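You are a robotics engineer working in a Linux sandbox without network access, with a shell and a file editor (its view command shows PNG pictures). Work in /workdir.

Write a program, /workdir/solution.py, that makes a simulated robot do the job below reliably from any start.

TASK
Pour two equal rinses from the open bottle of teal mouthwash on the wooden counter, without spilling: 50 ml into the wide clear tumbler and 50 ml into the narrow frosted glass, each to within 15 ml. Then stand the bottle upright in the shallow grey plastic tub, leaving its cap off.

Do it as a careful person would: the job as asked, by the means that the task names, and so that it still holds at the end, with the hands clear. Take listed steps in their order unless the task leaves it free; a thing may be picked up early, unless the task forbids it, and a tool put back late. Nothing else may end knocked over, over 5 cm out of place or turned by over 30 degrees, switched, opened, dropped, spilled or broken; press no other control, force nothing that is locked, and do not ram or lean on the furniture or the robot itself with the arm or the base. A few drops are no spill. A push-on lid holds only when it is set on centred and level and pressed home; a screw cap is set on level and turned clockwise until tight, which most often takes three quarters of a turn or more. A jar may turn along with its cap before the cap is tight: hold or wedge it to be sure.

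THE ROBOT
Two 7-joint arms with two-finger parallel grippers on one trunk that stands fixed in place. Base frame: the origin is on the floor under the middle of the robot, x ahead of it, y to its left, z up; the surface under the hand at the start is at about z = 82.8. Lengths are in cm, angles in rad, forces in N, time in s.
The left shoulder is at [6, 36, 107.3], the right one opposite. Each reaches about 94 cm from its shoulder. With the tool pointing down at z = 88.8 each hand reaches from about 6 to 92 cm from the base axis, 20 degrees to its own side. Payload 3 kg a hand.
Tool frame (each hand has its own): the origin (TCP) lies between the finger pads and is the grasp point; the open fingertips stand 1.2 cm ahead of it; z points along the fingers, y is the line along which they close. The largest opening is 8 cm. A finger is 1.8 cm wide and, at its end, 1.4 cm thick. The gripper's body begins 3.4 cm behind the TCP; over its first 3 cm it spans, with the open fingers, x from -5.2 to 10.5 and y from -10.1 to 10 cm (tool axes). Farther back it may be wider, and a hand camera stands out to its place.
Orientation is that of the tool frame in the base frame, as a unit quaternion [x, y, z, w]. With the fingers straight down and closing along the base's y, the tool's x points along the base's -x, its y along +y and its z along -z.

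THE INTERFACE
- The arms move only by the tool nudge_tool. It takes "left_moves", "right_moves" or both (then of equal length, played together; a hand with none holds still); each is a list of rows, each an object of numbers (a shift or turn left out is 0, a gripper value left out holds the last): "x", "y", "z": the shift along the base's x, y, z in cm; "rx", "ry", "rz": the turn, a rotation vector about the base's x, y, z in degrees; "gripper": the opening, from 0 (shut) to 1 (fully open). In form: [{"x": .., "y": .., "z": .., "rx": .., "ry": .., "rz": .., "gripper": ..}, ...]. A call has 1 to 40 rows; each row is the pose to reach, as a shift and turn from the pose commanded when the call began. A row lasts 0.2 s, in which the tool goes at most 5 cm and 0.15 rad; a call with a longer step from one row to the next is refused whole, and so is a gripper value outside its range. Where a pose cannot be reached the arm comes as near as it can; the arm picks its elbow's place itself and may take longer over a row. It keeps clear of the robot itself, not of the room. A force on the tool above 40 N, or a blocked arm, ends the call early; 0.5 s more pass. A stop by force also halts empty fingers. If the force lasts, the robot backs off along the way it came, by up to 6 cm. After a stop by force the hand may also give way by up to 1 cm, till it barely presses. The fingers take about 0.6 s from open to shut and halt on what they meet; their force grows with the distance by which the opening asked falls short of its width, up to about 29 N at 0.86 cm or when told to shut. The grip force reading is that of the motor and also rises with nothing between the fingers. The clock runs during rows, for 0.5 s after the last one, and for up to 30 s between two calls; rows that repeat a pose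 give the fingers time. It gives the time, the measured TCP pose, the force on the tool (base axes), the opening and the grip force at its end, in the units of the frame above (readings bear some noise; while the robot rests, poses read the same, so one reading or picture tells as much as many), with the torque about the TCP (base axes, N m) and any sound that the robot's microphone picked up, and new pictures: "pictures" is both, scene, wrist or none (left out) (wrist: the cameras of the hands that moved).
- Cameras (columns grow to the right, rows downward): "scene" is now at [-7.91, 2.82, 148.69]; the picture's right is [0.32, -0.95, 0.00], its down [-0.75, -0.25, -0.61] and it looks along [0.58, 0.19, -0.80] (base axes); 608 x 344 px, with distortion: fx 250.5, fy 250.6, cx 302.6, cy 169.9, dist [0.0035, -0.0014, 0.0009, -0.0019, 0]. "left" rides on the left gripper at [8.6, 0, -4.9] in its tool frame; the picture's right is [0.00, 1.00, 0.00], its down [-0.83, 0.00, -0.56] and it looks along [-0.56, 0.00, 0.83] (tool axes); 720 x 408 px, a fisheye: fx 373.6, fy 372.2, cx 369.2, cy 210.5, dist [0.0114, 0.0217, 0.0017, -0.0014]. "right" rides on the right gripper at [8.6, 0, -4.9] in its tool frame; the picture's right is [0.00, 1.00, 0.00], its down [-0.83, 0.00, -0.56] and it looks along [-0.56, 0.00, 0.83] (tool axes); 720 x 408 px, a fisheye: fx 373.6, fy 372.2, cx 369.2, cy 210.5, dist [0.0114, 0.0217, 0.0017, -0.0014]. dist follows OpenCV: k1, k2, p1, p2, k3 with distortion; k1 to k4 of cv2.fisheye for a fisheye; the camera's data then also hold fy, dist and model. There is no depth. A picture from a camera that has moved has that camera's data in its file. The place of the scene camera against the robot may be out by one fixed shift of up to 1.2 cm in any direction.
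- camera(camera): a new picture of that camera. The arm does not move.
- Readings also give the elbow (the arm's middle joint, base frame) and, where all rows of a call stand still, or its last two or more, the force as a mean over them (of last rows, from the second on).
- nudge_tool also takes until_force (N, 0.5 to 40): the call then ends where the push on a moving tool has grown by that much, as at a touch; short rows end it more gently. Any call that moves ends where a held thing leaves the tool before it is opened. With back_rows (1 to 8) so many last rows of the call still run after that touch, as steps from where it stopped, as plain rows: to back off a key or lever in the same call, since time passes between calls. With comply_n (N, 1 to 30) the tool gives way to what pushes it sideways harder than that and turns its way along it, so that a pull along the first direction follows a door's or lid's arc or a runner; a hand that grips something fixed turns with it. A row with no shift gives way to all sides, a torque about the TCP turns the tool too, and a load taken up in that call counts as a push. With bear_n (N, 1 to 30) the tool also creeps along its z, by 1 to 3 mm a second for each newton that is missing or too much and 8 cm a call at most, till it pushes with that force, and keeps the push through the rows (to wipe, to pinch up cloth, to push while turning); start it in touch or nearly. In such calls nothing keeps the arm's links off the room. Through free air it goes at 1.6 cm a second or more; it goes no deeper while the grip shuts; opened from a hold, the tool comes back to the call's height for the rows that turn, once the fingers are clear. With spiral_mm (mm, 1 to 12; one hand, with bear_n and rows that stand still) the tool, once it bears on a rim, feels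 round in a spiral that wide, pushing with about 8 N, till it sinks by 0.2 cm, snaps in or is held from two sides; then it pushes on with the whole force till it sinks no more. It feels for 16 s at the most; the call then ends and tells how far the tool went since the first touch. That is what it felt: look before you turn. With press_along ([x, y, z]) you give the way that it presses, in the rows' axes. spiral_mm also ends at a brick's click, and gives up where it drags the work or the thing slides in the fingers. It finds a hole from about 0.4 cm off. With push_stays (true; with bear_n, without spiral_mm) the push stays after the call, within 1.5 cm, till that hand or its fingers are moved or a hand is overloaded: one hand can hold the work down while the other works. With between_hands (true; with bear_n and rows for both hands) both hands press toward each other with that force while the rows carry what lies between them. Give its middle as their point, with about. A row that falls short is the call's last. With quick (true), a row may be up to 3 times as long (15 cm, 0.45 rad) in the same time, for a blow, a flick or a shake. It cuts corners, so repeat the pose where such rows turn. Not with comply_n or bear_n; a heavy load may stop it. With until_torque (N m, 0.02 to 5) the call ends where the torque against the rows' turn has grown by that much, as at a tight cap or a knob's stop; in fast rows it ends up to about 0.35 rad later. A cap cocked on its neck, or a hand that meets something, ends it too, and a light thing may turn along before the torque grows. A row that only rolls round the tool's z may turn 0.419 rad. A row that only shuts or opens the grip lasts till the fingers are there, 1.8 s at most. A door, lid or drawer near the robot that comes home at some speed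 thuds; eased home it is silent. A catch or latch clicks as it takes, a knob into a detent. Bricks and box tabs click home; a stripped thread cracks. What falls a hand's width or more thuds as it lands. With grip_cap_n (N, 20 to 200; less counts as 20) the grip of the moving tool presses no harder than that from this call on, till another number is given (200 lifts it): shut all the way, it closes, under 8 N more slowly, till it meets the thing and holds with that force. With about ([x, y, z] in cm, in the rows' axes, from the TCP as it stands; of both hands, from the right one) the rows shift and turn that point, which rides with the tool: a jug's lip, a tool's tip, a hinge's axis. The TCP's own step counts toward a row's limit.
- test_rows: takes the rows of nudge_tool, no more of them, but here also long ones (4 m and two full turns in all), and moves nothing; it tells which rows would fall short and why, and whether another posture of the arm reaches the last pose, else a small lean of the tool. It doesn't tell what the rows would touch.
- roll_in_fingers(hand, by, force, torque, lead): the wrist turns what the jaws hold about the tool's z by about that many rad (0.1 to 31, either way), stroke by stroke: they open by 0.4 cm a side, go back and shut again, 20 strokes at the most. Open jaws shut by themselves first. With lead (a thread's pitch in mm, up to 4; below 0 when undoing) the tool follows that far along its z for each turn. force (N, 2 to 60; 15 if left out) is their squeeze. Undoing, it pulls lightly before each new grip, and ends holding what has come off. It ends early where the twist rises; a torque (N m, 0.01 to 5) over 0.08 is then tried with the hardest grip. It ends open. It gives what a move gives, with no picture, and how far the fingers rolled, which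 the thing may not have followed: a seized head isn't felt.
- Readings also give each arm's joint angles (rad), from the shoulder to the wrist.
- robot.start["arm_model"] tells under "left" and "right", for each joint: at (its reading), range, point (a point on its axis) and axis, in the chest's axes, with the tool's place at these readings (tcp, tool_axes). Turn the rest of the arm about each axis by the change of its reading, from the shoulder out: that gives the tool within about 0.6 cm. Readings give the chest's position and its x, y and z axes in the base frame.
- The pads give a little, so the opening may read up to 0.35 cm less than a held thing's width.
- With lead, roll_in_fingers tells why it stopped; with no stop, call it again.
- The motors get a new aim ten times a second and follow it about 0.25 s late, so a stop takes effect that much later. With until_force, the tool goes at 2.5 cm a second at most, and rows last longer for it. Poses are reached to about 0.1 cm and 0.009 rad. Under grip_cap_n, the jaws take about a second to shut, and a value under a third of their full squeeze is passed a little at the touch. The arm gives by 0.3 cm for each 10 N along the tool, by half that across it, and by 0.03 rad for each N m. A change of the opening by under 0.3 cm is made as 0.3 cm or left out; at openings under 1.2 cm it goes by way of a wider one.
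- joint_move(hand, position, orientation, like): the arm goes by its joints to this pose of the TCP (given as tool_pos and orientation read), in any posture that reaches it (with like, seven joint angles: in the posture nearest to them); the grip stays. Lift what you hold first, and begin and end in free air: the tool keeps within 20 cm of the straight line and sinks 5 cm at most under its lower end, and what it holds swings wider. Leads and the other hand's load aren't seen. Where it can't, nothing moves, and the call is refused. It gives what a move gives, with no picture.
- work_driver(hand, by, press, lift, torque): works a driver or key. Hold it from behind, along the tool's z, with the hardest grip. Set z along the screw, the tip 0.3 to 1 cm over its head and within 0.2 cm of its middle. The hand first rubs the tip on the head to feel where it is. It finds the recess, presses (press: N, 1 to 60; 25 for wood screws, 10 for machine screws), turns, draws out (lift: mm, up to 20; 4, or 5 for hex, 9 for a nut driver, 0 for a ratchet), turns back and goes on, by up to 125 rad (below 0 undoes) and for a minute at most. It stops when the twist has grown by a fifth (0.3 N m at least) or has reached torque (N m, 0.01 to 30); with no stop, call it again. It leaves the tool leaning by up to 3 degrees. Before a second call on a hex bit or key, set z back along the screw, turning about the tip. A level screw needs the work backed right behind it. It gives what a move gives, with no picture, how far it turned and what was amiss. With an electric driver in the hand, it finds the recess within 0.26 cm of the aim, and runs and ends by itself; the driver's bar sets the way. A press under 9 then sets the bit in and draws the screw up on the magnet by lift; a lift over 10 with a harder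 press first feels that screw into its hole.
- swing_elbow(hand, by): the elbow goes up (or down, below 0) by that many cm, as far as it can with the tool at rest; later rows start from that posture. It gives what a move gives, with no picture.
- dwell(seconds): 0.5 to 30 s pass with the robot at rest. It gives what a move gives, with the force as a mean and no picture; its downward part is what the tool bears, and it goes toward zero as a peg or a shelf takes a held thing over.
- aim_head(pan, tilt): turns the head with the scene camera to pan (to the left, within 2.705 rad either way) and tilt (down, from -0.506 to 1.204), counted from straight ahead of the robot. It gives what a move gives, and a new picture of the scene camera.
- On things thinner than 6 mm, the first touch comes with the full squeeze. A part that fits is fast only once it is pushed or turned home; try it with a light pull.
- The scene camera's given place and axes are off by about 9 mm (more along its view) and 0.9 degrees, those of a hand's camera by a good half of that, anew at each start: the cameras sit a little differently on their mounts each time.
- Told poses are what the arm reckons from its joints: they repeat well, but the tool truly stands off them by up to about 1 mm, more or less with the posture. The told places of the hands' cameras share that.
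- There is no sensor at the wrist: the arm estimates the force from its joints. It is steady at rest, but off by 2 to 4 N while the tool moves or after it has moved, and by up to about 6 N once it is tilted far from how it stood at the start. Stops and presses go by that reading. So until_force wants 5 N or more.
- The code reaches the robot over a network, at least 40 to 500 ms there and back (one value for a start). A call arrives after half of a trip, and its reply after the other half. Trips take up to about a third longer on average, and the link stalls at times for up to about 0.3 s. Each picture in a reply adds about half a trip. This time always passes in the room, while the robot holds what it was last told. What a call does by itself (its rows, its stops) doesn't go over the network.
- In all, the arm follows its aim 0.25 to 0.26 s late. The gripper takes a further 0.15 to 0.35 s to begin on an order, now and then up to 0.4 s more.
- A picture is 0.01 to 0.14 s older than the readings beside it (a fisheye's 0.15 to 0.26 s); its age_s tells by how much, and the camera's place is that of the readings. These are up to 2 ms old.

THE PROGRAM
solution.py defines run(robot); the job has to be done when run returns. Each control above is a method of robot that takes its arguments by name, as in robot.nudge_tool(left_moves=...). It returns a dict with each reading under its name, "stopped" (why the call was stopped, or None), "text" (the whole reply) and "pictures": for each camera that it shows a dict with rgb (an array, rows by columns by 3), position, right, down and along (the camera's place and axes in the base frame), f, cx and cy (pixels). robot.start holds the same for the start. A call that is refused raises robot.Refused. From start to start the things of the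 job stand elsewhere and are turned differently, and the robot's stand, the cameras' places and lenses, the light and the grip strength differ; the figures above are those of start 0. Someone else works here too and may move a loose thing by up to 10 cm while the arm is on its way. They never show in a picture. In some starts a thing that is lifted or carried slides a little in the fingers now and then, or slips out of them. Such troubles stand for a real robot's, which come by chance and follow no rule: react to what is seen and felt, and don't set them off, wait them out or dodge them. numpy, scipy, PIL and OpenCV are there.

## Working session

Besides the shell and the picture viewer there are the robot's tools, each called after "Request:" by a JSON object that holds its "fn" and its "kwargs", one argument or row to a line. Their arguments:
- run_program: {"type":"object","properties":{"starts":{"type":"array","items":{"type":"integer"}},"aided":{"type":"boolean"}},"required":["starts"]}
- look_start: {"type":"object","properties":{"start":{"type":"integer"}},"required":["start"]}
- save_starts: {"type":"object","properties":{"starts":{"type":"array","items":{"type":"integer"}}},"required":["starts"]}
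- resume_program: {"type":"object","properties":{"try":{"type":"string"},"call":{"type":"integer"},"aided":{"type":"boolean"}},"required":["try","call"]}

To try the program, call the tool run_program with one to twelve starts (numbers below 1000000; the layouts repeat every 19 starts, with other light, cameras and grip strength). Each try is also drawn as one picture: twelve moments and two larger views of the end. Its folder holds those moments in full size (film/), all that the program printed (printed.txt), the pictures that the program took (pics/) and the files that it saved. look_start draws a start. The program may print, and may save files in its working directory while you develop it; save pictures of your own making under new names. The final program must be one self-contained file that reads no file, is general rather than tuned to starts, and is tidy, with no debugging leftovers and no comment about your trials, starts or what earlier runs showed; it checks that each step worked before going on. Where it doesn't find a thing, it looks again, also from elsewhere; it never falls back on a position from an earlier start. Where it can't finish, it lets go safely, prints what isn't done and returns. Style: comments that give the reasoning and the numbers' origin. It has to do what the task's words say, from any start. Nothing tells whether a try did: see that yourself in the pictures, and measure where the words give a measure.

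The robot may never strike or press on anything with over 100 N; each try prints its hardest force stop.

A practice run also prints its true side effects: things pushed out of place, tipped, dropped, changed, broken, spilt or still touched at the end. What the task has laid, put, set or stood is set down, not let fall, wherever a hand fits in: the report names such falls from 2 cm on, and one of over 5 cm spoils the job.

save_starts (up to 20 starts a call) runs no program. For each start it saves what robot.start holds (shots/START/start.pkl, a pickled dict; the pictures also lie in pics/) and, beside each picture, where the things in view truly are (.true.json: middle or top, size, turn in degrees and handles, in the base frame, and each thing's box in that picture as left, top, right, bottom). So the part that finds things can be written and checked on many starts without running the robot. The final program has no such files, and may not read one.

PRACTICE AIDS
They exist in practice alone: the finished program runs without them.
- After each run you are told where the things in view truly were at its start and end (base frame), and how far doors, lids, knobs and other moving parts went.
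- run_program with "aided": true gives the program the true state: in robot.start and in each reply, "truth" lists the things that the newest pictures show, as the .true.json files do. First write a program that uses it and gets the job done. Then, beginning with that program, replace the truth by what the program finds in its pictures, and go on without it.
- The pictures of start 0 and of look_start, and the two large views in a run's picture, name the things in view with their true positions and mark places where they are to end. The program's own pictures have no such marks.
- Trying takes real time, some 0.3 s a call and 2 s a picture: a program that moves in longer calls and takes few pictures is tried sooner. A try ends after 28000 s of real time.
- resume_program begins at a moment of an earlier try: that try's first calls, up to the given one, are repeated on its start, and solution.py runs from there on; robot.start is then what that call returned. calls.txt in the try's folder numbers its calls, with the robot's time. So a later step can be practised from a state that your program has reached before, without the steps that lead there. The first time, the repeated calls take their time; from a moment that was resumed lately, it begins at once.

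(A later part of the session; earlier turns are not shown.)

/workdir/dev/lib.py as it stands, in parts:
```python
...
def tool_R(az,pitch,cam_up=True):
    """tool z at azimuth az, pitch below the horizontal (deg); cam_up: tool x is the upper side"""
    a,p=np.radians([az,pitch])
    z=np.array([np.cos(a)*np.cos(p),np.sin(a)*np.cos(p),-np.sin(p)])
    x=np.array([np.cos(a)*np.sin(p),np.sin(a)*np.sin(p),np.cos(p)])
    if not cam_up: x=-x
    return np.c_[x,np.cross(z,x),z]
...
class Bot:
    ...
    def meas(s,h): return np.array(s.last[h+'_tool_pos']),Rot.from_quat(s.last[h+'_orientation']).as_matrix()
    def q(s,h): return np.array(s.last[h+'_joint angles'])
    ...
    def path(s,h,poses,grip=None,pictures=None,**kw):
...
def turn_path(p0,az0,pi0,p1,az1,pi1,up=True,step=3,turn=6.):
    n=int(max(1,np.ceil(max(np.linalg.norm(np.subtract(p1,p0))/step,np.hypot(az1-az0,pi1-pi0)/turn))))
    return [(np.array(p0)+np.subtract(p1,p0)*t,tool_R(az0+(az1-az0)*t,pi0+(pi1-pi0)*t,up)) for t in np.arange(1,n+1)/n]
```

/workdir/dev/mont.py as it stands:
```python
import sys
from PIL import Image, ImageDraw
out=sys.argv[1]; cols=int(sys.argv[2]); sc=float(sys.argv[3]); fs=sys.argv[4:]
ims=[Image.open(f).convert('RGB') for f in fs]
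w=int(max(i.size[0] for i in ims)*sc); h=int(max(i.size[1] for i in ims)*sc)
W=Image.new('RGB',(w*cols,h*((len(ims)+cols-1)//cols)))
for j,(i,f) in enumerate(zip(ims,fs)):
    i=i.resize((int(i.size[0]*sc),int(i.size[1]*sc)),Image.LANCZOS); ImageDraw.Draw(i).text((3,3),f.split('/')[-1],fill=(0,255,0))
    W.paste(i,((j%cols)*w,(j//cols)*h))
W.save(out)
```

Request:
{"fn": "run_program", "kwargs": {
  "starts": [19,20,21,22,23,24,25,26,27,28],
  "aided": true
}}

```text
start 19: the program ran to its end; ended at 48 s after 33 calls; force stops 0; side effects: none; picture: runs/007_start19/film.png
truly, at the start (base frame, cm): mouthwash bottle middle [62.1, -20.9, 90.1], turned -1.0 degrees; rinsing cup middle [50.2, 22.3, 87.4], turned -93.0 degrees; toothbrush glass middle [61.7, 20.3, 88.1], turned 162.0 degrees; drip tub middle [55.3, -8.0, 84.2], turned -71.0 degrees; soap dispenser pump middle [83.8, 27.0, 98.8], slid to -0.0 (shut 0.0, open 1.4); ultraviolet box start button middle [71.3, 39.0, 86.1], slid to -0.0 (shut 0.0, open 0.3); cleaning sponge middle [75.0, 24.0, 84.3]; soap dispenser middle [85.0, 27.0, 89.5], turned -90.0 degrees; ultraviolet box lid middle [78.4, 47.0, 88.5], turned to -0.0 degrees (shut 0.0, open 100.0); cotton ball middle [97.2, -33.3, 121.6], turned -109.0 degrees; roll-on deodorant middle [98.0, -25.9, 125.5], turned -98.0 degrees; roll-on deodorant cap middle [98.0, -25.9, 129.1], turned -98.0 degrees; ultraviolet box middle [76.6, 47.0, 85.3], turned -90.0 degrees; cotton bud pot middle [100.0, -20.5, 124.9], turned -85.0 degrees; cotton bud pot lid middle [100.0, -20.5, 128.4], turned -85.0 degrees
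truly, at the end (base frame, cm): mouthwash bottle middle [62.1, -20.9, 90.1], turned 39.0 degrees; rinsing cup middle [50.2, 22.3, 87.4], turned -93.0 degrees; toothbrush glass middle [61.7, 20.3, 88.1], turned 162.0 degrees; drip tub middle [55.3, -8.0, 84.2], turned -71.0 degrees; mouthwash bottle cap middle [87.0, -17.0, 83.8], turned -90.0 degrees; roll-on deodorant middle [98.0, -25.9, 125.5], turned -98.0 degrees; soap bar middle [87.0, 5.0, 84.1], turned -70.0 degrees; cotton bud pot middle [100.0, -20.5, 124.9], turned -85.0 degrees; hair wax jar middle [100.0, -12.1, 124.4], turned -98.0 degrees; top vanity drawer middle [63.6, 3.0, 68.2], slid to 0.0 (shut 0.0, open 35.0); roll-on deodorant cap middle [98.0, -25.9, 129.1], turned -98.0 degrees; basin tap lever middle [87.5, -57.5, 102.7], turned to -0.0 degrees (shut 0.0, open 26.0); cotton bud pot lid middle [100.0, -20.5, 128.4], turned -85.0 degrees; hair wax jar lid middle [100.0, -12.1, 127.0], turned -98.0 degrees
truly, parts that move: soap dispenser pump slides from 0 (shut) to 14 (open) mm: -0 at the start, -0 to -0 on the way, -0 at the end; ultraviolet box start button slides from 0 (shut) to 3 (open) mm: -0 at the start, -0 to -0 on the way, -0 at the end; ultraviolet box lid turns from 0 (shut) to 100 (open) degrees: -0 at the start, -0 to -0 on the way, -0 at the end; top vanity drawer slides from 0 (shut) to 350 (open) mm: 0 at the start, 0 to 0 on the way, 0 at the end; basin tap lever turns from 0 (shut) to 26 (open) degrees: -0 at the start, -0 to -0 on the way, -0 at the end
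STOPPED stopped in row 4 (right hand): the force on the tool changed by as much as was asked; the commanded pose now lies on the row's line, as far along as the tool got

start 20: the program ran to its end; ended at 53 s after 33 calls; force stops 0; side effects: none; picture: runs/007_start20/film.png
truly, at the start (base frame, cm): mouthwash bottle middle [76.9, -27.3, 90.1], turned -7.0 degrees; rinsing cup middle [60.8, 7.4, 87.4], turned -55.0 degrees; toothbrush glass middle [53.3, -7.1, 88.1], turned 147.0 degrees; drip tub middle [62.7, -23.0, 84.2], turned -122.0 degrees; soap dispenser pump middle [88.8, 22.0, 98.8], slid to -0.0 (shut 0.0, open 1.4); cleaning sponge middle [80.0, 19.0, 84.3]; ultraviolet box start button middle [76.3, 34.0, 86.1], slid to -0.0 (shut 0.0, open 0.3); soap dispenser middle [90.0, 22.0, 89.5], turned -90.0 degrees
truly, at the end (base frame, cm): mouthwash bottle middle [76.9, -27.4, 90.1], turned 32.0 degrees; rinsing cup middle [60.8, 7.4, 87.4], turned -55.0 degrees; toothbrush glass middle [53.3, -7.1, 88.1], turned 147.0 degrees; drip tub middle [62.7, -23.0, 84.2], turned -122.0 degrees; mouthwash bottle cap middle [92.0, -22.0, 83.8], turned -90.0 degrees; soap bar middle [92.0, 0.0, 84.1], turned -70.0 degrees
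truly, parts that move: soap dispenser pump slides from 0 (shut) to 14 (open) mm: -0 at the start, -0 to -0 on the way, -0 at the end; ultraviolet box start button slides from 0 (shut) to 3 (open) mm: -0 at the start, -0 to -0 on the way, -0 at the end; ultraviolet box lid turns from 0 (shut) to 100 (open) degrees: -0 at the start, -0 to -0 on the way, -0 at the end; basin tap lever turns from 0 (shut) to 26 (open) degrees: -0 at the start, -0 to -0 on the way, -0 at the end; top vanity drawer slides from 0 (shut) to 350 (open) mm: 0 at the start, 0 to 0 on the way, 0 at the end

start 21: the program ran to its end; ended at 58 s after 33 calls; force stops 0; side effects: mouthwash tipped; spilled 83 ml or g; mouthwash was dropped, not set down; something was spilt; picture: runs/007_start21/film.png
truly, at the start (base frame, cm): mouthwash bottle middle [79.9, -16.7, 90.1], turned 21.0 degrees; rinsing cup middle [55.3, 25.6, 87.4], turned 172.0 degrees; toothbrush glass middle [76.4, 22.5, 88.1], turned -135.0 degrees; drip tub middle [71.0, 11.9, 84.2], turned -77.0 degrees; ultraviolet box start button middle [81.3, 39.0, 86.1], slid to -0.0 (shut 0.0, open 0.3); soap dispenser pump middle [93.8, 27.0, 98.8], slid to -0.0 (shut 0.0, open 1.4)
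truly, at the end (base frame, cm): mouthwash bottle middle [77.3, -8.4, 84.9], turned 19.0 degrees; rinsing cup middle [55.3, 25.6, 87.4], turned 172.0 degrees; toothbrush glass middle [76.4, 22.5, 88.1], turned -135.0 degrees; drip tub middle [71.0, 11.9, 84.2], turned -77.0 degrees; mouthwash bottle cap middle [97.0, -17.0, 83.8], turned -90.0 degrees; soap bar middle [97.0, 5.0, 84.1], turned -70.0 degrees; hair wax jar middle [110.0, -12.1, 124.4], turned -98.0 degrees; cotton ball middle [107.2, -33.4, 121.6], turned -109.0 degrees; hair clay jar middle [110.2, -5.3, 124.5], turned -98.0 degrees; hair wax jar lid middle [110.0, -12.1, 127.0], turned -98.0 degrees; roll-on deodorant cap middle [108.0, -25.9, 129.1], turned -98.0 degrees; cotton bud pot lid middle [110.0, -20.5, 128.4], turned -85.0 degrees; hair clay jar lid middle [110.2, -5.3, 127.2], turned -98.0 degrees; deodorant stick middle [113.5, -29.3, 126.3], turned -88.0 degrees; toiletry tray middle [116.0, -3.5, 122.4], turned -90.0 degrees; top vanity drawer middle [73.6, 3.0, 68.2], slid to 0.0 (shut 0.0, open 35.0)
truly, parts that move: ultraviolet box start button slides from 0 (shut) to 3 (open) mm: -0 at the start, -0 to -0 on the way, -0 at the end; soap dispenser pump slides from 0 (shut) to 14 (open) mm: -0 at the start, -0 to -0 on the way, -0 at the end; top vanity drawer slides from 0 (shut) to 350 (open) mm: 0 at the start, 0 to 0 on the way, 0 at the end; basin tap lever turns from 0 (shut) to 26 (open) degrees: -0 at the start, -0 to -0 on the way, -0 at the end
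STOPPED stopped in row 4 (right hand): the held thing left the tool; the commanded pose is now the measured one

start 22: the program ran to its end; ended at 48 s after 33 calls; force stops 0; side effects: none; picture: runs/007_start22/film.png
truly, at the start (base frame, cm): mouthwash bottle middle [68.5, -15.1, 90.1], turned -110.0 degrees; rinsing cup middle [62.3, 0.2, 87.4], turned 103.0 degrees; toothbrush glass middle [49.8, -8.0, 88.1], turned -30.0 degrees; drip tub middle [90.1, -13.3, 84.2], turned 89.0 degrees; soap dispenser pump middle [88.8, 22.0, 98.8], slid to -0.0 (shut 0.0, open 1.4)
truly, at the end (base frame, cm): mouthwash bottle middle [68.5, -15.1, 90.1], turned -70.0 degrees; rinsing cup middle [62.3, 0.2, 87.4], turned 103.0 degrees; toothbrush glass middle [49.8, -8.0, 88.1], turned -30.0 degrees; drip tub middle [90.1, -13.3, 84.2], turned 89.0 degrees; mouthwash bottle cap middle [92.0, -22.0, 83.8], turned -90.0 degrees; soap bar middle [92.0, 0.0, 84.1], turned -70.0 degrees; top vanity drawer middle [68.6, -1.9, 68.2], slid to 0.0 (shut 0.0, open 35.0); basin plug middle [90.0, 12.0, 84.1], turned -90.0 degrees; cleaning sponge middle [80.0, 19.0, 84.3]; hair wax jar middle [105.0, -17.1, 124.4], turned -98.0 degrees; hair clay jar middle [105.2, -10.2, 124.5], turned -98.0 degrees; roll-on deodorant middle [103.0, -30.9, 125.5], turned -98.0 degrees; soap dispenser pump middle [88.8, 22.0, 98.8], slid to -0.0 (shut 0.0, open 1.4); cotton bud pot middle [105.0, -25.5, 124.9], turned -85.0 degrees; hair wax jar lid middle [105.0, -17.1, 127.0], turned -98.0 degrees; hair clay jar lid middle [105.2, -10.2, 127.2], turned -98.0 degrees
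truly, parts that move: soap dispenser pump slides from 0 (shut) to 14 (open) mm: -0 at the start, -0 to -0 on the way, -0 at the end; ultraviolet box start button slides from 0 (shut) to 3 (open) mm: -0 at the start, -0 to -0 on the way, -0 at the end; ultraviolet box lid turns from 0 (shut) to 100 (open) degrees: -0 at the start, -0 to -0 on the way, -0 at the end; top vanity drawer slides from 0 (shut) to 350 (open) mm: 0 at the start, 0 to 0 on the way, 0 at the end
STOPPED stopped in row 4 (right hand): the force on the tool changed by as much as was asked; the commanded pose now lies on the row's line, as far along as the tool got

start 23: the program ran to its end; ended at 43 s after 33 calls; force stops 0; side effects: none; picture: runs/007_start23/film.png
truly, at the start (base frame, cm): mouthwash bottle middle [59.2, -0.6, 90.1], turned -110.0 degrees; rinsing cup middle [75.9, 0.6, 87.4], turned -21.0 degrees; toothbrush glass middle [44.5, 2.9, 88.1], turned -83.0 degrees; drip tub middle [69.1, -18.7, 84.2], turned -172.0 degrees; soap dispenser pump middle [83.8, 17.0, 98.8], slid to -0.0 (shut 0.0, open 1.4); ultraviolet box start button middle [71.3, 29.0, 86.1], slid to -0.0 (shut 0.0, open 0.3); cleaning sponge middle [75.0, 14.0, 84.3]; soap dispenser middle [85.0, 17.0, 89.5], turned -90.0 degrees; ultraviolet box lid middle [78.4, 37.0, 88.5], turned to -0.0 degrees (shut 0.0, open 100.0); ultraviolet box middle [76.6, 37.0, 85.3], turned -90.0 degrees
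truly, at the end (base frame, cm): mouthwash bottle middle [59.1, -0.7, 90.1], turned -110.0 degrees; rinsing cup middle [75.9, 0.6, 87.4], turned -21.0 degrees; toothbrush glass middle [44.5, 2.9, 88.1], turned -83.0 degrees; drip tub middle [69.1, -18.7, 84.2], turned -172.0 degrees; cleaning sponge middle [75.0, 14.0, 84.3]; soap dispenser pump middle [83.8, 17.0, 98.8], slid to -0.0 (shut 0.0, open 1.4); basin plug middle [85.0, 7.0, 84.1], turned -90.0 degrees; soap bar middle [87.0, -5.0, 84.1], turned -70.0 degrees; soap dispenser middle [85.0, 17.0, 89.5], turned -90.0 degrees; ultraviolet box start button middle [71.3, 29.0, 86.1], slid to -0.0 (shut 0.0, open 0.3); top vanity drawer middle [63.6, -7.0, 68.2], slid to 0.0 (shut 0.0, open 35.0); mouthwash bottle cap middle [87.0, -27.0, 83.8], turned -90.0 degrees
truly, parts that move: soap dispenser pump slides from 0 (shut) to 14 (open) mm: -0 at the start, -0 to -0 on the way, -0 at the end; ultraviolet box start button slides from 0 (shut) to 3 (open) mm: -0 at the start, -0 to -0 on the way, -0 at the end; ultraviolet box lid turns from 0 (shut) to 100 (open) degrees: -0 at the start, -0 to -0 on the way, -0 at the end; top vanity drawer slides from 0 (shut) to 350 (open) mm: 0 at the start, 0 to 0 on the way, 0 at the end
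STOPPED stopped in row 3 (right hand): the held thing left the tool; the commanded pose is now the measured one
STOPPED stopped in row 3 (right hand): the force on the tool changed by as much as was asked; the commanded pose now lies on the row's line, as far along as the tool got

start 24: the program ran to its end; ended at 46 s after 33 calls; force stops 0; side effects: none; picture: runs/007_start24/film.png
truly, at the start (base frame, cm): mouthwash bottle middle [64.7, -32.6, 90.1], turned 13.0 degrees; rinsing cup middle [56.8, 1.0, 87.4], turned 118.0 degrees; toothbrush glass middle [55.2, -9.2, 88.1], turned 25.0 degrees; drip tub middle [59.4, -18.0, 84.2], turned 89.0 degrees; soap dispenser pump middle [88.8, 17.0, 98.8], slid to -0.0 (shut 0.0, open 1.4); ultraviolet box start button middle [76.3, 29.0, 86.1], slid to -0.0 (shut 0.0, open 0.3); cleaning sponge middle [80.0, 14.0, 84.3]
truly, at the end (base frame, cm): mouthwash bottle middle [64.6, -32.6, 90.1], turned 54.0 degrees; rinsing cup middle [56.8, 1.0, 87.4], turned 118.0 degrees; toothbrush glass middle [55.2, -9.2, 88.1], turned 25.0 degrees; drip tub middle [59.4, -18.0, 84.2], turned 89.0 degrees; mouthwash bottle cap middle [92.0, -27.0, 83.8], turned -90.0 degrees; roll-on deodorant middle [103.0, -35.9, 125.5], turned -98.0 degrees; soap bar middle [92.0, -5.0, 84.1], turned -70.0 degrees; basin tap lever middle [92.5, -67.5, 102.7], turned to -0.0 degrees (shut 0.0, open 26.0); top vanity drawer middle [68.6, -7.0, 68.2], slid to 0.0 (shut 0.0, open 35.0)
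truly, parts that move: soap dispenser pump slides from 0 (shut) to 14 (open) mm: -0 at the start, -0 to -0 on the way, -0 at the end; ultraviolet box start button slides from 0 (shut) to 3 (open) mm: -0 at the start, -0 to -0 on the way, -0 at the end; ultraviolet box lid turns from 0 (shut) to 100 (open) degrees: -0 at the start, -0 to -0 on the way, -0 at the end; top vanity drawer slides from 0 (shut) to 350 (open) mm: 0 at the start, 0 to 0 on the way, 0 at the end; basin tap lever turns from 0 (shut) to 26 (open) degrees: -0 at the start, -0 to -0 on the way, -0 at the end

start 25: the program ran to its end; ended at 55 s after 33 calls; force stops 0; side effects: none; picture: runs/007_start25/film.png
truly, at the start (base frame, cm): mouthwash bottle middle [58.4, -18.9, 90.1], turned -65.0 degrees; rinsing cup middle [71.2, 7.6, 87.4], turned 84.0 degrees; toothbrush glass middle [76.5, -8.5, 88.1], turned 98.0 degrees; drip tub middle [75.7, -23.1, 84.2], turned 29.0 degrees; soap dispenser pump middle [93.8, 17.0, 98.8], slid to -0.0 (shut 0.0, open 1.4)
truly, at the end (base frame, cm): mouthwash bottle middle [58.3, -18.9, 90.1], turned -25.0 degrees; rinsing cup middle [71.2, 7.6, 87.4], turned 84.0 degrees; toothbrush glass middle [76.5, -8.5, 88.1], turned 98.0 degrees; drip tub middle [75.7, -23.1, 84.2], turned 29.0 degrees; top vanity drawer middle [73.6, -7.0, 68.2], slid to 0.0 (shut 0.0, open 35.0); mouthwash bottle cap middle [97.0, -27.0, 83.8], turned -90.0 degrees
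truly, parts that move: soap dispenser pump slides from 0 (shut) to 14 (open) mm: -0 at the start, -0 to -0 on the way, -0 at the end; ultraviolet box start button slides from 0 (shut) to 3 (open) mm: -0 at the start, -0 to -0 on the way, -0 at the end; ultraviolet box lid turns from 0 (shut) to 100 (open) degrees: -0 at the start, -0 to -0 on the way, -0 at the end; top vanity drawer slides from 0 (shut) to 350 (open) mm: 0 at the start, 0 to 0 on the way, 0 at the end

start 26: the program ran to its end; ended at 50 s after 33 calls; force stops 0; side effects: none; picture: runs/007_start26/film.png
truly, at the start (base frame, cm): mouthwash bottle middle [51.6, 7.2, 90.1], turned -173.0 degrees; rinsing cup middle [50.6, 20.2, 87.4], turned -90.0 degrees; toothbrush glass middle [65.3, 10.6, 88.1], turned 163.0 degrees; drip tub middle [63.7, -18.4, 84.2], turned 21.0 degrees
truly, at the end (base frame, cm): mouthwash bottle middle [51.7, 7.2, 90.1], turned -133.0 degrees; rinsing cup middle [50.6, 20.2, 87.4], turned -90.0 degrees; toothbrush glass middle [65.3, 10.6, 88.1], turned 163.0 degrees; drip tub middle [63.7, -18.4, 84.2], turned 21.0 degrees; cleaning sponge middle [80.0, 24.0, 84.3]; top vanity drawer middle [68.6, 3.0, 68.2], slid to 0.0 (shut 0.0, open 35.0); soap dispenser pump middle [88.8, 27.0, 98.8], slid to -0.0 (shut 0.0, open 1.4); ultraviolet box start button middle [76.3, 39.0, 86.1], slid to -0.0 (shut 0.0, open 0.3)
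truly, parts that move: soap dispenser pump slides from 0 (shut) to 14 (open) mm: -0 at the start, -0 to -0 on the way, -0 at the end; ultraviolet box start button slides from 0 (shut) to 3 (open) mm: -0 at the start, -0 to -0 on the way, -0 at the end; top vanity drawer slides from 0 (shut) to 350 (open) mm: 0 at the start, 0 to 0 on the way, 0 at the end

start 27: the program ran to its end; ended at 57 s after 33 calls; force stops 0; side effects: none; picture: runs/007_start27/film.png
truly, at the start (base frame, cm): mouthwash bottle middle [77.3, -32.3, 90.1], turned -66.0 degrees; rinsing cup middle [57.0, -9.0, 87.4], turned 145.0 degrees; toothbrush glass middle [53.3, 17.6, 88.1], turned 179.0 degrees; drip tub middle [60.6, -27.1, 84.2], turned -98.0 degrees; soap dispenser pump middle [88.8, 17.0, 98.8], slid to -0.0 (shut 0.0, open 1.4)
truly, at the end (base frame, cm): mouthwash bottle middle [77.3, -32.3, 90.1], turned -25.0 degrees; rinsing cup middle [57.0, -9.0, 87.4], turned 145.0 degrees; toothbrush glass middle [53.3, 17.6, 88.1], turned 179.0 degrees; drip tub middle [60.6, -27.1, 84.2], turned -98.0 degrees; mouthwash bottle cap middle [92.0, -27.0, 83.8], turned -90.0 degrees; roll-on deodorant middle [103.0, -35.9, 125.5], turned -98.0 degrees; cotton bud pot middle [105.0, -30.5, 124.9], turned -85.0 degrees; hair wax jar middle [105.0, -22.1, 124.4], turned -98.0 degrees; roll-on deodorant cap middle [103.0, -35.9, 129.1], turned -98.0 degrees; cotton bud pot lid middle [105.0, -30.5, 128.4], turned -85.0 degrees; hair wax jar lid middle [105.0, -22.1, 127.0], turned -98.0 degrees; soap bar middle [92.0, -5.0, 84.1], turned -70.0 degrees; hair clay jar middle [105.2, -15.2, 124.5], turned -98.0 degrees; deodorant stick middle [108.5,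 -39.3, 126.3], turned -88.0 degrees; basin tap lever middle [92.5, -67.5, 102.7], turned to -0.0 degrees (shut 0.0, open 26.0); hair clay jar lid middle [105.2, -15.2, 127.2], turned -98.0 degrees
truly, parts that move: soap dispenser pump slides from 0 (shut) to 14 (open) mm: -0 at the start, -0 to -0 on the way, -0 at the end; ultraviolet box start button slides from 0 (shut) to 3 (open) mm: -0 at the start, -0 to -0 on the way, -0 at the end; ultraviolet box lid turns from 0 (shut) to 100 (open) degrees: -0 at the start, -0 to -0 on the way, -0 at the end; basin tap lever turns from 0 (shut) to 26 (open) degrees: -0 at the start, -0 to -0 on the way, -0 at the end; top vanity drawer slides from 0 (shut) to 350 (open) mm: 0 at the start, 0 to 0 on the way, 0 at the end

start 28: the program ran to its end; ended at 44 s after 33 calls; force stops 0; side effects: none; picture: runs/007_start28/film.png
truly, at the start (base frame, cm): mouthwash bottle middle [76.9, -24.9, 90.1], turned -99.0 degrees; rinsing cup middle [71.4, 2.8, 87.4], turned 65.0 degrees; toothbrush glass middle [71.3, 23.4, 88.1], turned -108.0 degrees; drip tub middle [62.5, -21.0, 84.2], turned -82.0 degrees; soap dispenser pump middle [88.8, 22.0, 98.8], slid to -0.0 (shut 0.0, open 1.4); roll-on deodorant middle [103.0, -30.9, 125.5], turned -98.0 degrees; cotton ball middle [102.2, -38.3, 121.6], turned -109.0 degrees
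truly, at the end (base frame, cm): mouthwash bottle middle [76.9, -24.9, 90.1], turned -58.0 degrees; rinsing cup middle [71.4, 2.8, 87.4], turned 65.0 degrees; toothbrush glass middle [71.3, 23.4, 88.1], turned -108.0 degrees; drip tub middle [62.5, -21.0, 84.2], turned -82.0 degrees; mouthwash bottle cap middle [92.0, -22.0, 83.8], turned -90.0 degrees; soap bar middle [92.0, 0.0, 84.1], turned -70.0 degrees; top vanity drawer middle [68.6, -1.9, 68.2], slid to 0.0 (shut 0.0, open 35.0); basin plug middle [90.0, 12.0, 84.1], turned -90.0 degrees
truly, parts that move: soap dispenser pump slides from 0 (shut) to 14 (open) mm: -0 at the start, -0 to -0 on the way, -0 at the end; ultraviolet box start button slides from 0 (shut) to 3 (open) mm: -0 at the start, -0 to -0 on the way, -0 at the end; ultraviolet box lid turns from 0 (shut) to 100 (open) degrees: -0 at the start, -0 to -0 on the way, -0 at the end; basin tap lever turns from 0 (shut) to 26 (open) degrees: -0 at the start, -0 to -0 on the way, -0 at the end; top vanity drawer slides from 0 (shut) to 350 (open) mm: 0 at the start, 0 to 0 on the way, 0 at the end
```

```bash
cd /workdir && for d in runs/007_*; do echo $d; cat $d/log.txt | sed 's/mouthwash bottle/B/' | tr '\n' ';'; echo; cat $d/printed.txt; done
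```

```text
runs/007_start19
width 1.54 44.0;lift B [62.1, -20.9, 92.9] -1.0 0;lift2 B [62.1, -20.9, 102.9] -1.0 0;turn B [62.1, -20.9, 102.9] 39.0 0;width 1.54;lower B [62.1, -20.9, 91.9] 39.0 0;set B [62.1, -20.9, 90.1] 39.0 0;stopped in row 4 (right hand): the force on the tool changed by as much as was asked; the commanded pose now lies on the row's line, as far along as the tool got [1.4, 0.2, -0.8];
STOPPED stopped in row 4 (right hand): the force on the tool changed by as much as was asked; the commanded pose now lies on the row's line, as far along as the tool got
runs/007_start20
shut B [76.9, -27.4, 90.1] -7.0 0;width 1.54 23.4;lift B [76.9, -27.4, 92.9] -8.0 0;lifted B [76.9, -27.4, 92.9] -7.0 0;lift2 B [76.8, -27.4, 102.9] -7.0 0;turn B [76.9, -27.4, 102.9] 32.0 0;width 1.54;lower B [76.9, -27.4, 91.9] 32.0 0;set B [76.9, -27.4, 90.1] 32.0 0;None [1.4, 1.2, 1.9];
runs/007_start21
width 1.52 36.9;lift B [79.9, -16.6, 92.8] 21.0 0;lifted B [79.9, -16.7, 92.9] 21.0 0;lift2 B [77.3, -8.4, 84.9] 19.0 90;turn B [77.3, -8.4, 84.9] 19.0 90;width 0.0;None [-0.7, 0.4, 0.6];
STOPPED stopped in row 4 (right hand): the held thing left the tool; the commanded pose is now the measured one
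runs/007_start22
width 1.53 42.8;lift B [68.4, -15.1, 92.9] -110.0 0;lifted B [68.4, -15.1, 92.9] -110.0 0;lift2 B [68.5, -15.1, 102.9] -110.0 0;turn B [68.5, -15.2, 102.9] -70.0 0;width 1.53;lower B [68.5, -15.1, 91.4] -70.0 0;set B [68.5, -15.1, 90.1] -70.0 0;stopped in row 4 (right hand): the force on the tool changed by as much as was asked; the commanded pose now lies on the row's line, as far along as the tool got [-1.2, 0.7, -1.3];
STOPPED stopped in row 4 (right hand): the force on the tool changed by as much as was asked; the commanded pose now lies on the row's line, as far along as the tool got
runs/007_start23
width 1.53 41.0;lift B [59.1, -0.7, 90.1] -110.0 0;width 0.0;stopped in row 3 (right hand): the force on the tool changed by as much as was asked; the commanded pose now lies on the row's line, as far along as the tool got [-0.7, 0.2, 0.0];
STOPPED stopped in row 3 (right hand): the held thing left the tool; the commanded pose is now the measured one
STOPPED stopped in row 3 (right hand): the force on the tool changed by as much as was asked; the commanded pose now lies on the row's line, as far along as the tool got
runs/007_start24
width 1.54 22.5;lift B [64.7, -32.6, 92.9] 13.0 0;lifted B [64.6, -32.6, 92.9] 13.0 0;lift2 B [64.6, -32.6, 102.9] 13.0 0;turn B [64.6, -32.6, 102.9] 53.0 0;width 1.54;lower B [64.6, -32.6, 91.9] 53.0 0;set B [64.7, -32.6, 90.1] 53.0 0;None [-0.1, 1.8, 1.1];off B [64.6, -32.6, 90.1] 54.0 0;
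runs/007_start25
width 1.53 31.9;lift B [58.3, -18.9, 92.9] -65.0 0;lift2 B [58.3, -18.9, 103.0] -65.0 0;turn B [58.4, -18.9, 103.0] -25.0 0;width 1.53;lower B [58.3, -18.9, 91.9] -25.0 0;set B [58.3, -18.9, 90.1] -25.0 0;None [-2.6, -2.0, -0.2];
runs/007_start26
width 1.55 22.6;lift B [51.6, 7.2, 93.0] -173.0 0;lift2 B [51.6, 7.2, 103.0] -173.0 0;turn B [51.7, 7.2, 102.9] -133.0 0;width 1.55;lower B [51.7, 7.3, 92.0] -133.0 0;set B [51.6, 7.2, 90.1] -133.0 0;None [0.9, 1.0, 1.4];off B [51.7, 7.2, 90.1] -133.0 0;
runs/007_start27
width 1.54 26.6;lift B [77.2, -32.3, 92.9] -66.0 0;lift2 B [77.3, -32.3, 102.8] -66.0 0;turn B [77.3, -32.3, 102.9] -26.0 0;width 1.54;lower B [77.3, -32.3, 91.9] -26.0 0;set B [77.3, -32.3, 90.1] -26.0 0;None [-0.7, 1.0, -0.1];off B [77.3, -32.3, 90.1] -25.0 0;
runs/007_start28
width 1.54 40.4;lift B [76.9, -24.9, 92.9] -99.0 0;lift2 B [76.8, -24.9, 102.9] -99.0 0;turn B [76.9, -24.9, 102.9] -59.0 0;width 1.54;lower B [76.9, -24.9, 91.9] -58.0 0;set B [76.9, -24.9, 90.1] -58.0 0;None [-0.7, 0.7, 1.6];
```

```bash
cd /workdir
python3 dev/mont.py /tmp/a.png 3 0.6 $(ls runs/007_start21/pics/*.png | tail -3) $(ls runs/007_start23/pics/*.png | tail -3) $(ls runs/007_start24/pics/*.png | tail -3); tail -14 runs/007_start21/calls.txt | tr '\n' ';'; echo; tail -14 runs/007_start23/calls.txt | tr '\n' ';'
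```

```text
20 38.1 s nudge_tool;21 38.5 s camera;22 40.6 s nudge_tool;23 42.7 s nudge_tool;24 43.1 s camera;25 44.9 s nudge_tool;26 46.4 s nudge_tool;27 46.8 s camera;28 48.6 s nudge_tool;29 50.5 s nudge_tool;30 52.6 s nudge_tool;31 54.4 s nudge_tool;32 56.1 s nudge_tool;33 57.4 s nudge_tool;
20 29.8 s nudge_tool;21 29.8 s camera;22 30.6 s nudge_tool;23 32.4 s nudge_tool;24 32.5 s camera;25 33.7 s nudge_tool;26 34.9 s nudge_tool;27 35.0 s camera;28 36.6 s nudge_tool;29 38.1 s nudge_tool;30 39.9 s nudge_tool;31 41.1 s nudge_tool;32 42.2 s nudge_tool;33 43.2 s nudge_tool;
```

View /tmp/a.png

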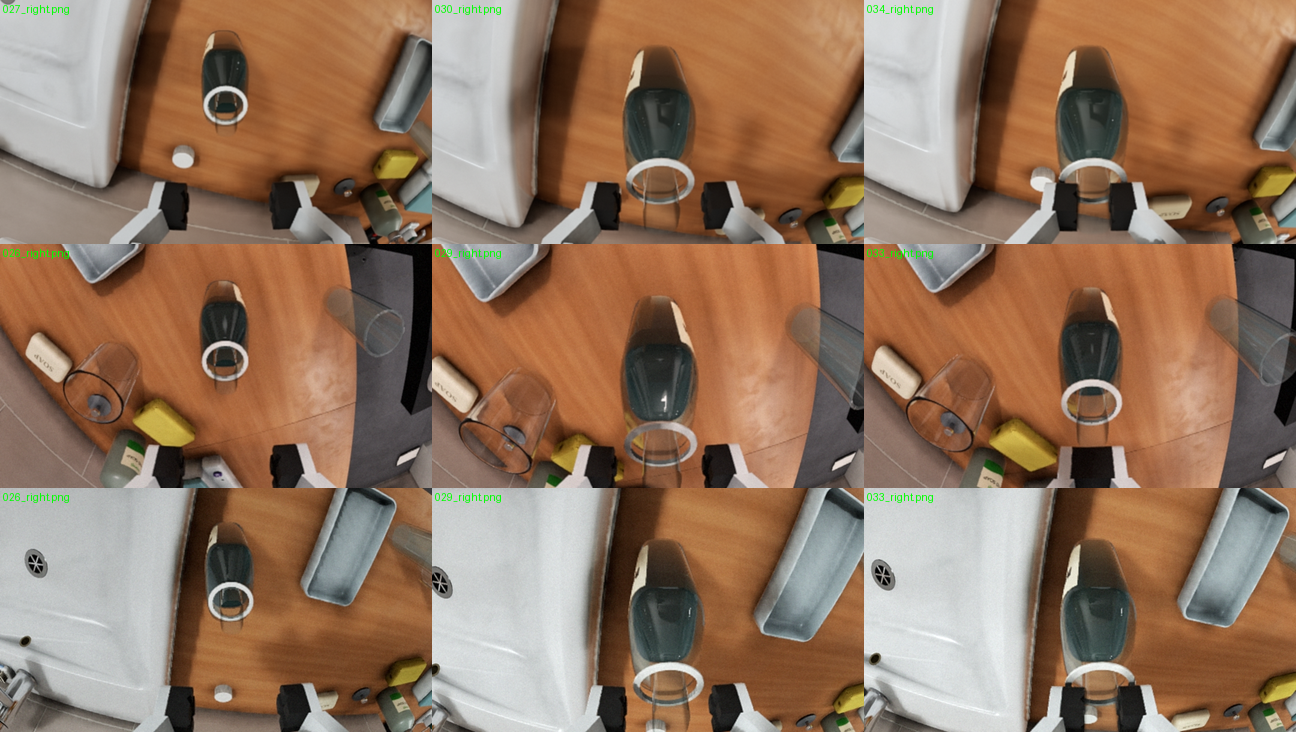

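```bash
cd /workdir && cat > solution.py <<'EOF'
import sys, os
sys.path.insert(0,'/workdir/dev')
from lib import *
def run(robot):
    b=Bot(robot); out=open('log.txt','w')
    c={h:(b.cmd[h][0],-180,90) for h in('left','right')}
    def bot(r): return next((t for t in r.get('truth',[]) if t['name']=='mouthwash bottle'),None)
    def go(h,p,az,pi,step=4,tag='',**k):
        b.path(h,turn_path(*c[h],p,az,pi,step=step,turn=8),**k); c[h]=(np.array(p),az,pi)
        t=bot(b.last)
        if tag and t:
            p,R=b.meas(h); print(tag,b.last['time_s'],np.round((t['centre']-p)@R,1),t['tilt'],b.last['right_gripper_width'],np.round(b.q(h)[4:],1),b.last['stopped'] or '',file=out)
    t=bot(robot.start); B=np.array(t['centre'][:2]+[82.8])
    go('left',[42,42,122],-180,90)
    az,al,gx,gz=(21,58,-1.9,8.4) if B[0]>70 else (70-360,45,-1.7,8)
    if az<-200: c['right']=(c['right'][0],-180,90)
    u=np.array([np.cos(np.radians(az)),np.sin(np.radians(az)),0]); g=B+u*gx+[0,0,gz]; pre=g-tool_R(az,al)[:,2]*9
    if az>0: go('right',pre+[0,0,10],az,80)
    go('right',pre+[0,0,10],az,al); go('right',pre,az,al,tag='pre',pictures='wrist'); go('right',g,az,al,step=1.5,tag='in')
    b.go('right',grip=0)
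    for z in (0,3,8,13): go('right',g+[0,0,z],az,al,step=1.5,tag=f'up{z}',pictures='wrist' if z==13 else None)
    for k in range(10):
        go('right',g+[-8*(k%2==0),6*(k%2==0),14],az,al+20*(k%2==0),step=1,tag='carry')
    go('right',g+[0,0,2],az,al,step=1.5,tag='down',pictures='wrist')
EOF
```

```text
(no output)
```

Request:
{"fn": "run_program", "kwargs": {
  "starts": [21,23],
  "aided": true
}}

```text
start 21: the program ran to its end; ended at 54 s after 21 calls; force stops 0; side effects: mouthwash is still touched; picture: runs/008_start21/film.png
truly, at the start (base frame, cm): mouthwash bottle middle [79.9, -16.7, 90.1], turned 21.0 degrees; rinsing cup middle [55.3, 25.6, 87.4], turned 172.0 degrees; toothbrush glass middle [76.4, 22.5, 88.1], turned -135.0 degrees; drip tub middle [71.0, 11.9, 84.2], turned -77.0 degrees; ultraviolet box start button middle [81.3, 39.0, 86.1], slid to -0.0 (shut 0.0, open 0.3); soap dispenser pump middle [93.8, 27.0, 98.8], slid to -0.0 (shut 0.0, open 1.4)
truly, at the end (base frame, cm): mouthwash bottle middle [80.2, -16.5, 91.7], turned 21.0 degrees; rinsing cup middle [55.3, 25.6, 87.4], turned 172.0 degrees; toothbrush glass middle [76.4, 22.5, 88.1], turned -135.0 degrees; drip tub middle [71.0, 11.9, 84.2], turned -77.0 degrees; mouthwash bottle cap middle [97.0, -17.0, 83.8], turned -90.0 degrees; soap bar middle [97.0, 5.0, 84.1], turned -70.0 degrees; top vanity drawer middle [73.6, 3.0, 68.2], slid to 0.0 (shut 0.0, open 35.0); basin plug middle [95.0, 17.0, 84.1], turned -90.0 degrees; cleaning sponge middle [85.0, 24.0, 84.3]; roll-on deodorant middle [108.0, -25.9, 125.5], turned -98.0 degrees; cotton ball middle [107.2, -33.4, 121.6], turned -109.0 degrees; hair wax jar middle [110.0, -12.1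, 124.4], turned -98.0 degrees; cotton bud pot middle [110.0, -20.5, 124.9], turned -85.0 degrees
truly, parts that move: ultraviolet box start button slides from 0 (shut) to 3 (open) mm: -0 at the start, -0 to -0 on the way, -0 at the end; soap dispenser pump slides from 0 (shut) to 14 (open) mm: -0 at the start, -0 to -0 on the way, -0 at the end; top vanity drawer slides from 0 (shut) to 350 (open) mm: 0 at the start, 0 to 0 on the way, 0 at the end; basin tap lever turns from 0 (shut) to 26 (open) degrees: -0 at the start, -0 to -0 on the way, -0 at the end

start 23: the program ran to its end; ended at 46 s after 20 calls; force stops 0; side effects: mouthwash is still touched; picture: runs/008_start23/film.png
truly, at the start (base frame, cm): mouthwash bottle middle [59.2, -0.6, 90.1], turned -110.0 degrees; rinsing cup middle [75.9, 0.6, 87.4], turned -21.0 degrees; toothbrush glass middle [44.5, 2.9, 88.1], turned -83.0 degrees; drip tub middle [69.1, -18.7, 84.2], turned -172.0 degrees; soap dispenser pump middle [83.8, 17.0, 98.8], slid to -0.0 (shut 0.0, open 1.4); ultraviolet box start button middle [71.3, 29.0, 86.1], slid to -0.0 (shut 0.0, open 0.3); cleaning sponge middle [75.0, 14.0, 84.3]; soap dispenser middle [85.0, 17.0, 89.5], turned -90.0 degrees; ultraviolet box lid middle [78.4, 37.0, 88.5], turned to -0.0 degrees (shut 0.0, open 100.0); ultraviolet box middle [76.6, 37.0, 85.3], turned -90.0 degrees
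truly, at the end (base frame, cm): mouthwash bottle middle [59.6, 0.2, 91.3], turned -110.0 degrees; rinsing cup middle [75.9, 0.6, 87.4], turned -21.0 degrees; toothbrush glass middle [44.5, 2.9, 88.1], turned -83.0 degrees; drip tub middle [69.1, -18.7, 84.2], turned -172.0 degrees; cleaning sponge middle [75.0, 14.0, 84.3]; top vanity drawer middle [63.6, -7.0, 68.2], slid to 0.0 (shut 0.0, open 35.0); basin plug middle [85.0, 7.0, 84.1], turned -90.0 degrees; soap bar middle [87.0, -5.0, 84.1], turned -70.0 degrees; soap dispenser pump middle [83.8, 17.0, 98.8], slid to -0.0 (shut 0.0, open 1.4); soap dispenser middle [85.0, 17.0, 89.5], turned -90.0 degrees; ultraviolet box start button middle [71.3, 29.0, 86.1], slid to -0.0 (shut 0.0, open 0.3); mouthwash bottle cap middle [87.0, -27.0, 83.8], turned -90.0 degrees; ultraviolet box middle [76.6, 37.0, 85.3], turned -90.0 degrees; ultraviolet box lid middle [78.4, 37.0, 88.5], turned to -0.0 degrees (shut 0.0, open 100.0)
truly, parts that move: soap dispenser pump slides from 0 (shut) to 14 (open) mm: -0 at the start, -0 to -0 on the way, -0 at the end; ultraviolet box start button slides from 0 (shut) to 3 (open) mm: -0 at the start, -0 to -0 on the way, -0 at the end; ultraviolet box lid turns from 0 (shut) to 100 (open) degrees: -0 at the start, -0 to -0 on the way, -0 at the end; top vanity drawer slides from 0 (shut) to 350 (open) mm: 0 at the start, 0 to 0 on the way, 0 at the end; middle vanity drawer slides from 0 (shut) to 350 (open) mm: 0 at the start, 0 to 0 on the way, 0 at the end
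```

```bash
cd /workdir && for d in runs/008_*; do echo $d; cat $d/log.txt; done
```

```text
runs/008_start21
pre 10.9 [ 1.   0.  10.9] 0 8.0 [ 0.1  0.2 -3.4] 
in 13.4 [1. 0. 2.] 0 8.0 [ 0.   0.1 -3.3] 
up0 16.9 [1.  0.  1.9] 0 4.08 [ 0.   0.1 -3.3] 
up3 18.2 [ 1.  -0.1  1.8] 1 4.08 [ 0.   0.2 -3.3] 
up8 19.9 [ 1.1 -0.   1.9] 0 4.08 [ 0.   0.3 -3.3] 
up13 21.6 [ 1.  -0.   1.8] 0 4.08 [ 0.   0.4 -3.3] 
carry 25.0 [ 1.  -0.1  1.8] 20 4.08 [-0.1  0.9 -3.1] 
carry 28.2 [ 1.  -0.   1.9] 1 4.08 [ 0.   0.4 -3.3] 
carry 31.1 [ 1.  -0.   1.8] 20 4.08 [-0.1  0.9 -3.1] 
carry 34.1 [ 1.  -0.   1.9] 0 4.08 [ 0.   0.4 -3.3] 
carry 37.0 [ 1.2 -0.1  2.3] 23 4.04 [-0.1  0.9 -3.1] 
carry 39.9 [ 1.1 -0.   2.3] 3 4.04 [ 0.   0.4 -3.3] 
carry 42.8 [ 1.1 -0.1  2.2] 23 4.04 [-0.1  0.9 -3.1] 
carry 45.7 [ 1.2 -0.1  2.2] 3 4.04 [ 0.   0.4 -3.3] 
carry 48.7 [ 1.1 -0.1  2.2] 23 4.04 [-0.1  0.9 -3.1] 
carry 51.6 [ 1.1 -0.1  2.2] 3 4.04 [ 0.   0.4 -3.3] 
down 54.1 [ 1.2 -0.   2.5] 5 4.04 [ 0.   0.2 -3.3] 
runs/008_start23
pre 6.9 [ 0.6  0.  10.7] 0 8.0 [1.4 0.5 1.2] 
in 8.7 [0.7 0.  1.7] 0 8.0 [1.5 0.4 1. ] 
up0 11.4 [0.7 0.  1.7] 0 4.08 [1.5 0.4 1. ] 
up3 12.3 [0.7 0.  1.7] 0 4.08 [1.4 0.4 1.2] 
up8 13.7 [ 0.7 -0.   1.7] 0 4.08 [1.3 0.4 1.3] 
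up13 15.1 [ 0.7 -0.   1.7] 0 4.08 [1.2 0.5 1.5] 
carry 20.5 [0.7 0.  1.7] 20 4.08 [1.3 1.1 1.8] 
carry 23.1 [0.7 0.  1.6] 1 4.08 [1.7 1.1 1.4] 
carry 25.7 [0.7 0.  1.6] 20 4.08 [1.3 1.1 1.8] 
carry 28.2 [ 0.9 -0.   2.3] 4 4.04 [1.7 1.1 1.4] 
carry 30.8 [1.  0.  2.6] 27 4.0 [1.3 1.1 1.8] 
carry 33.6 [0.9 0.  2.7] 7 4.0 [1.6 1.1 1.4] 
carry 36.2 [0.8 0.  2.8] 29 4.0 [1.3 1.1 1.8] 
carry 38.8 [0.8 0.1 2.9] 9 4.0 [1.6 1.1 1.4] 
carry 41.5 [0.8 0.  2.9] 29 4.0 [1.3 1.1 1.8] 
carry 44.0 [0.8 0.1 2.9] 9 4.0 [1.6 1.1 1.4] 
down 46.2 [0.8 0.1 2.9] 9 4.0 [1.9 1.  1.2] 
```

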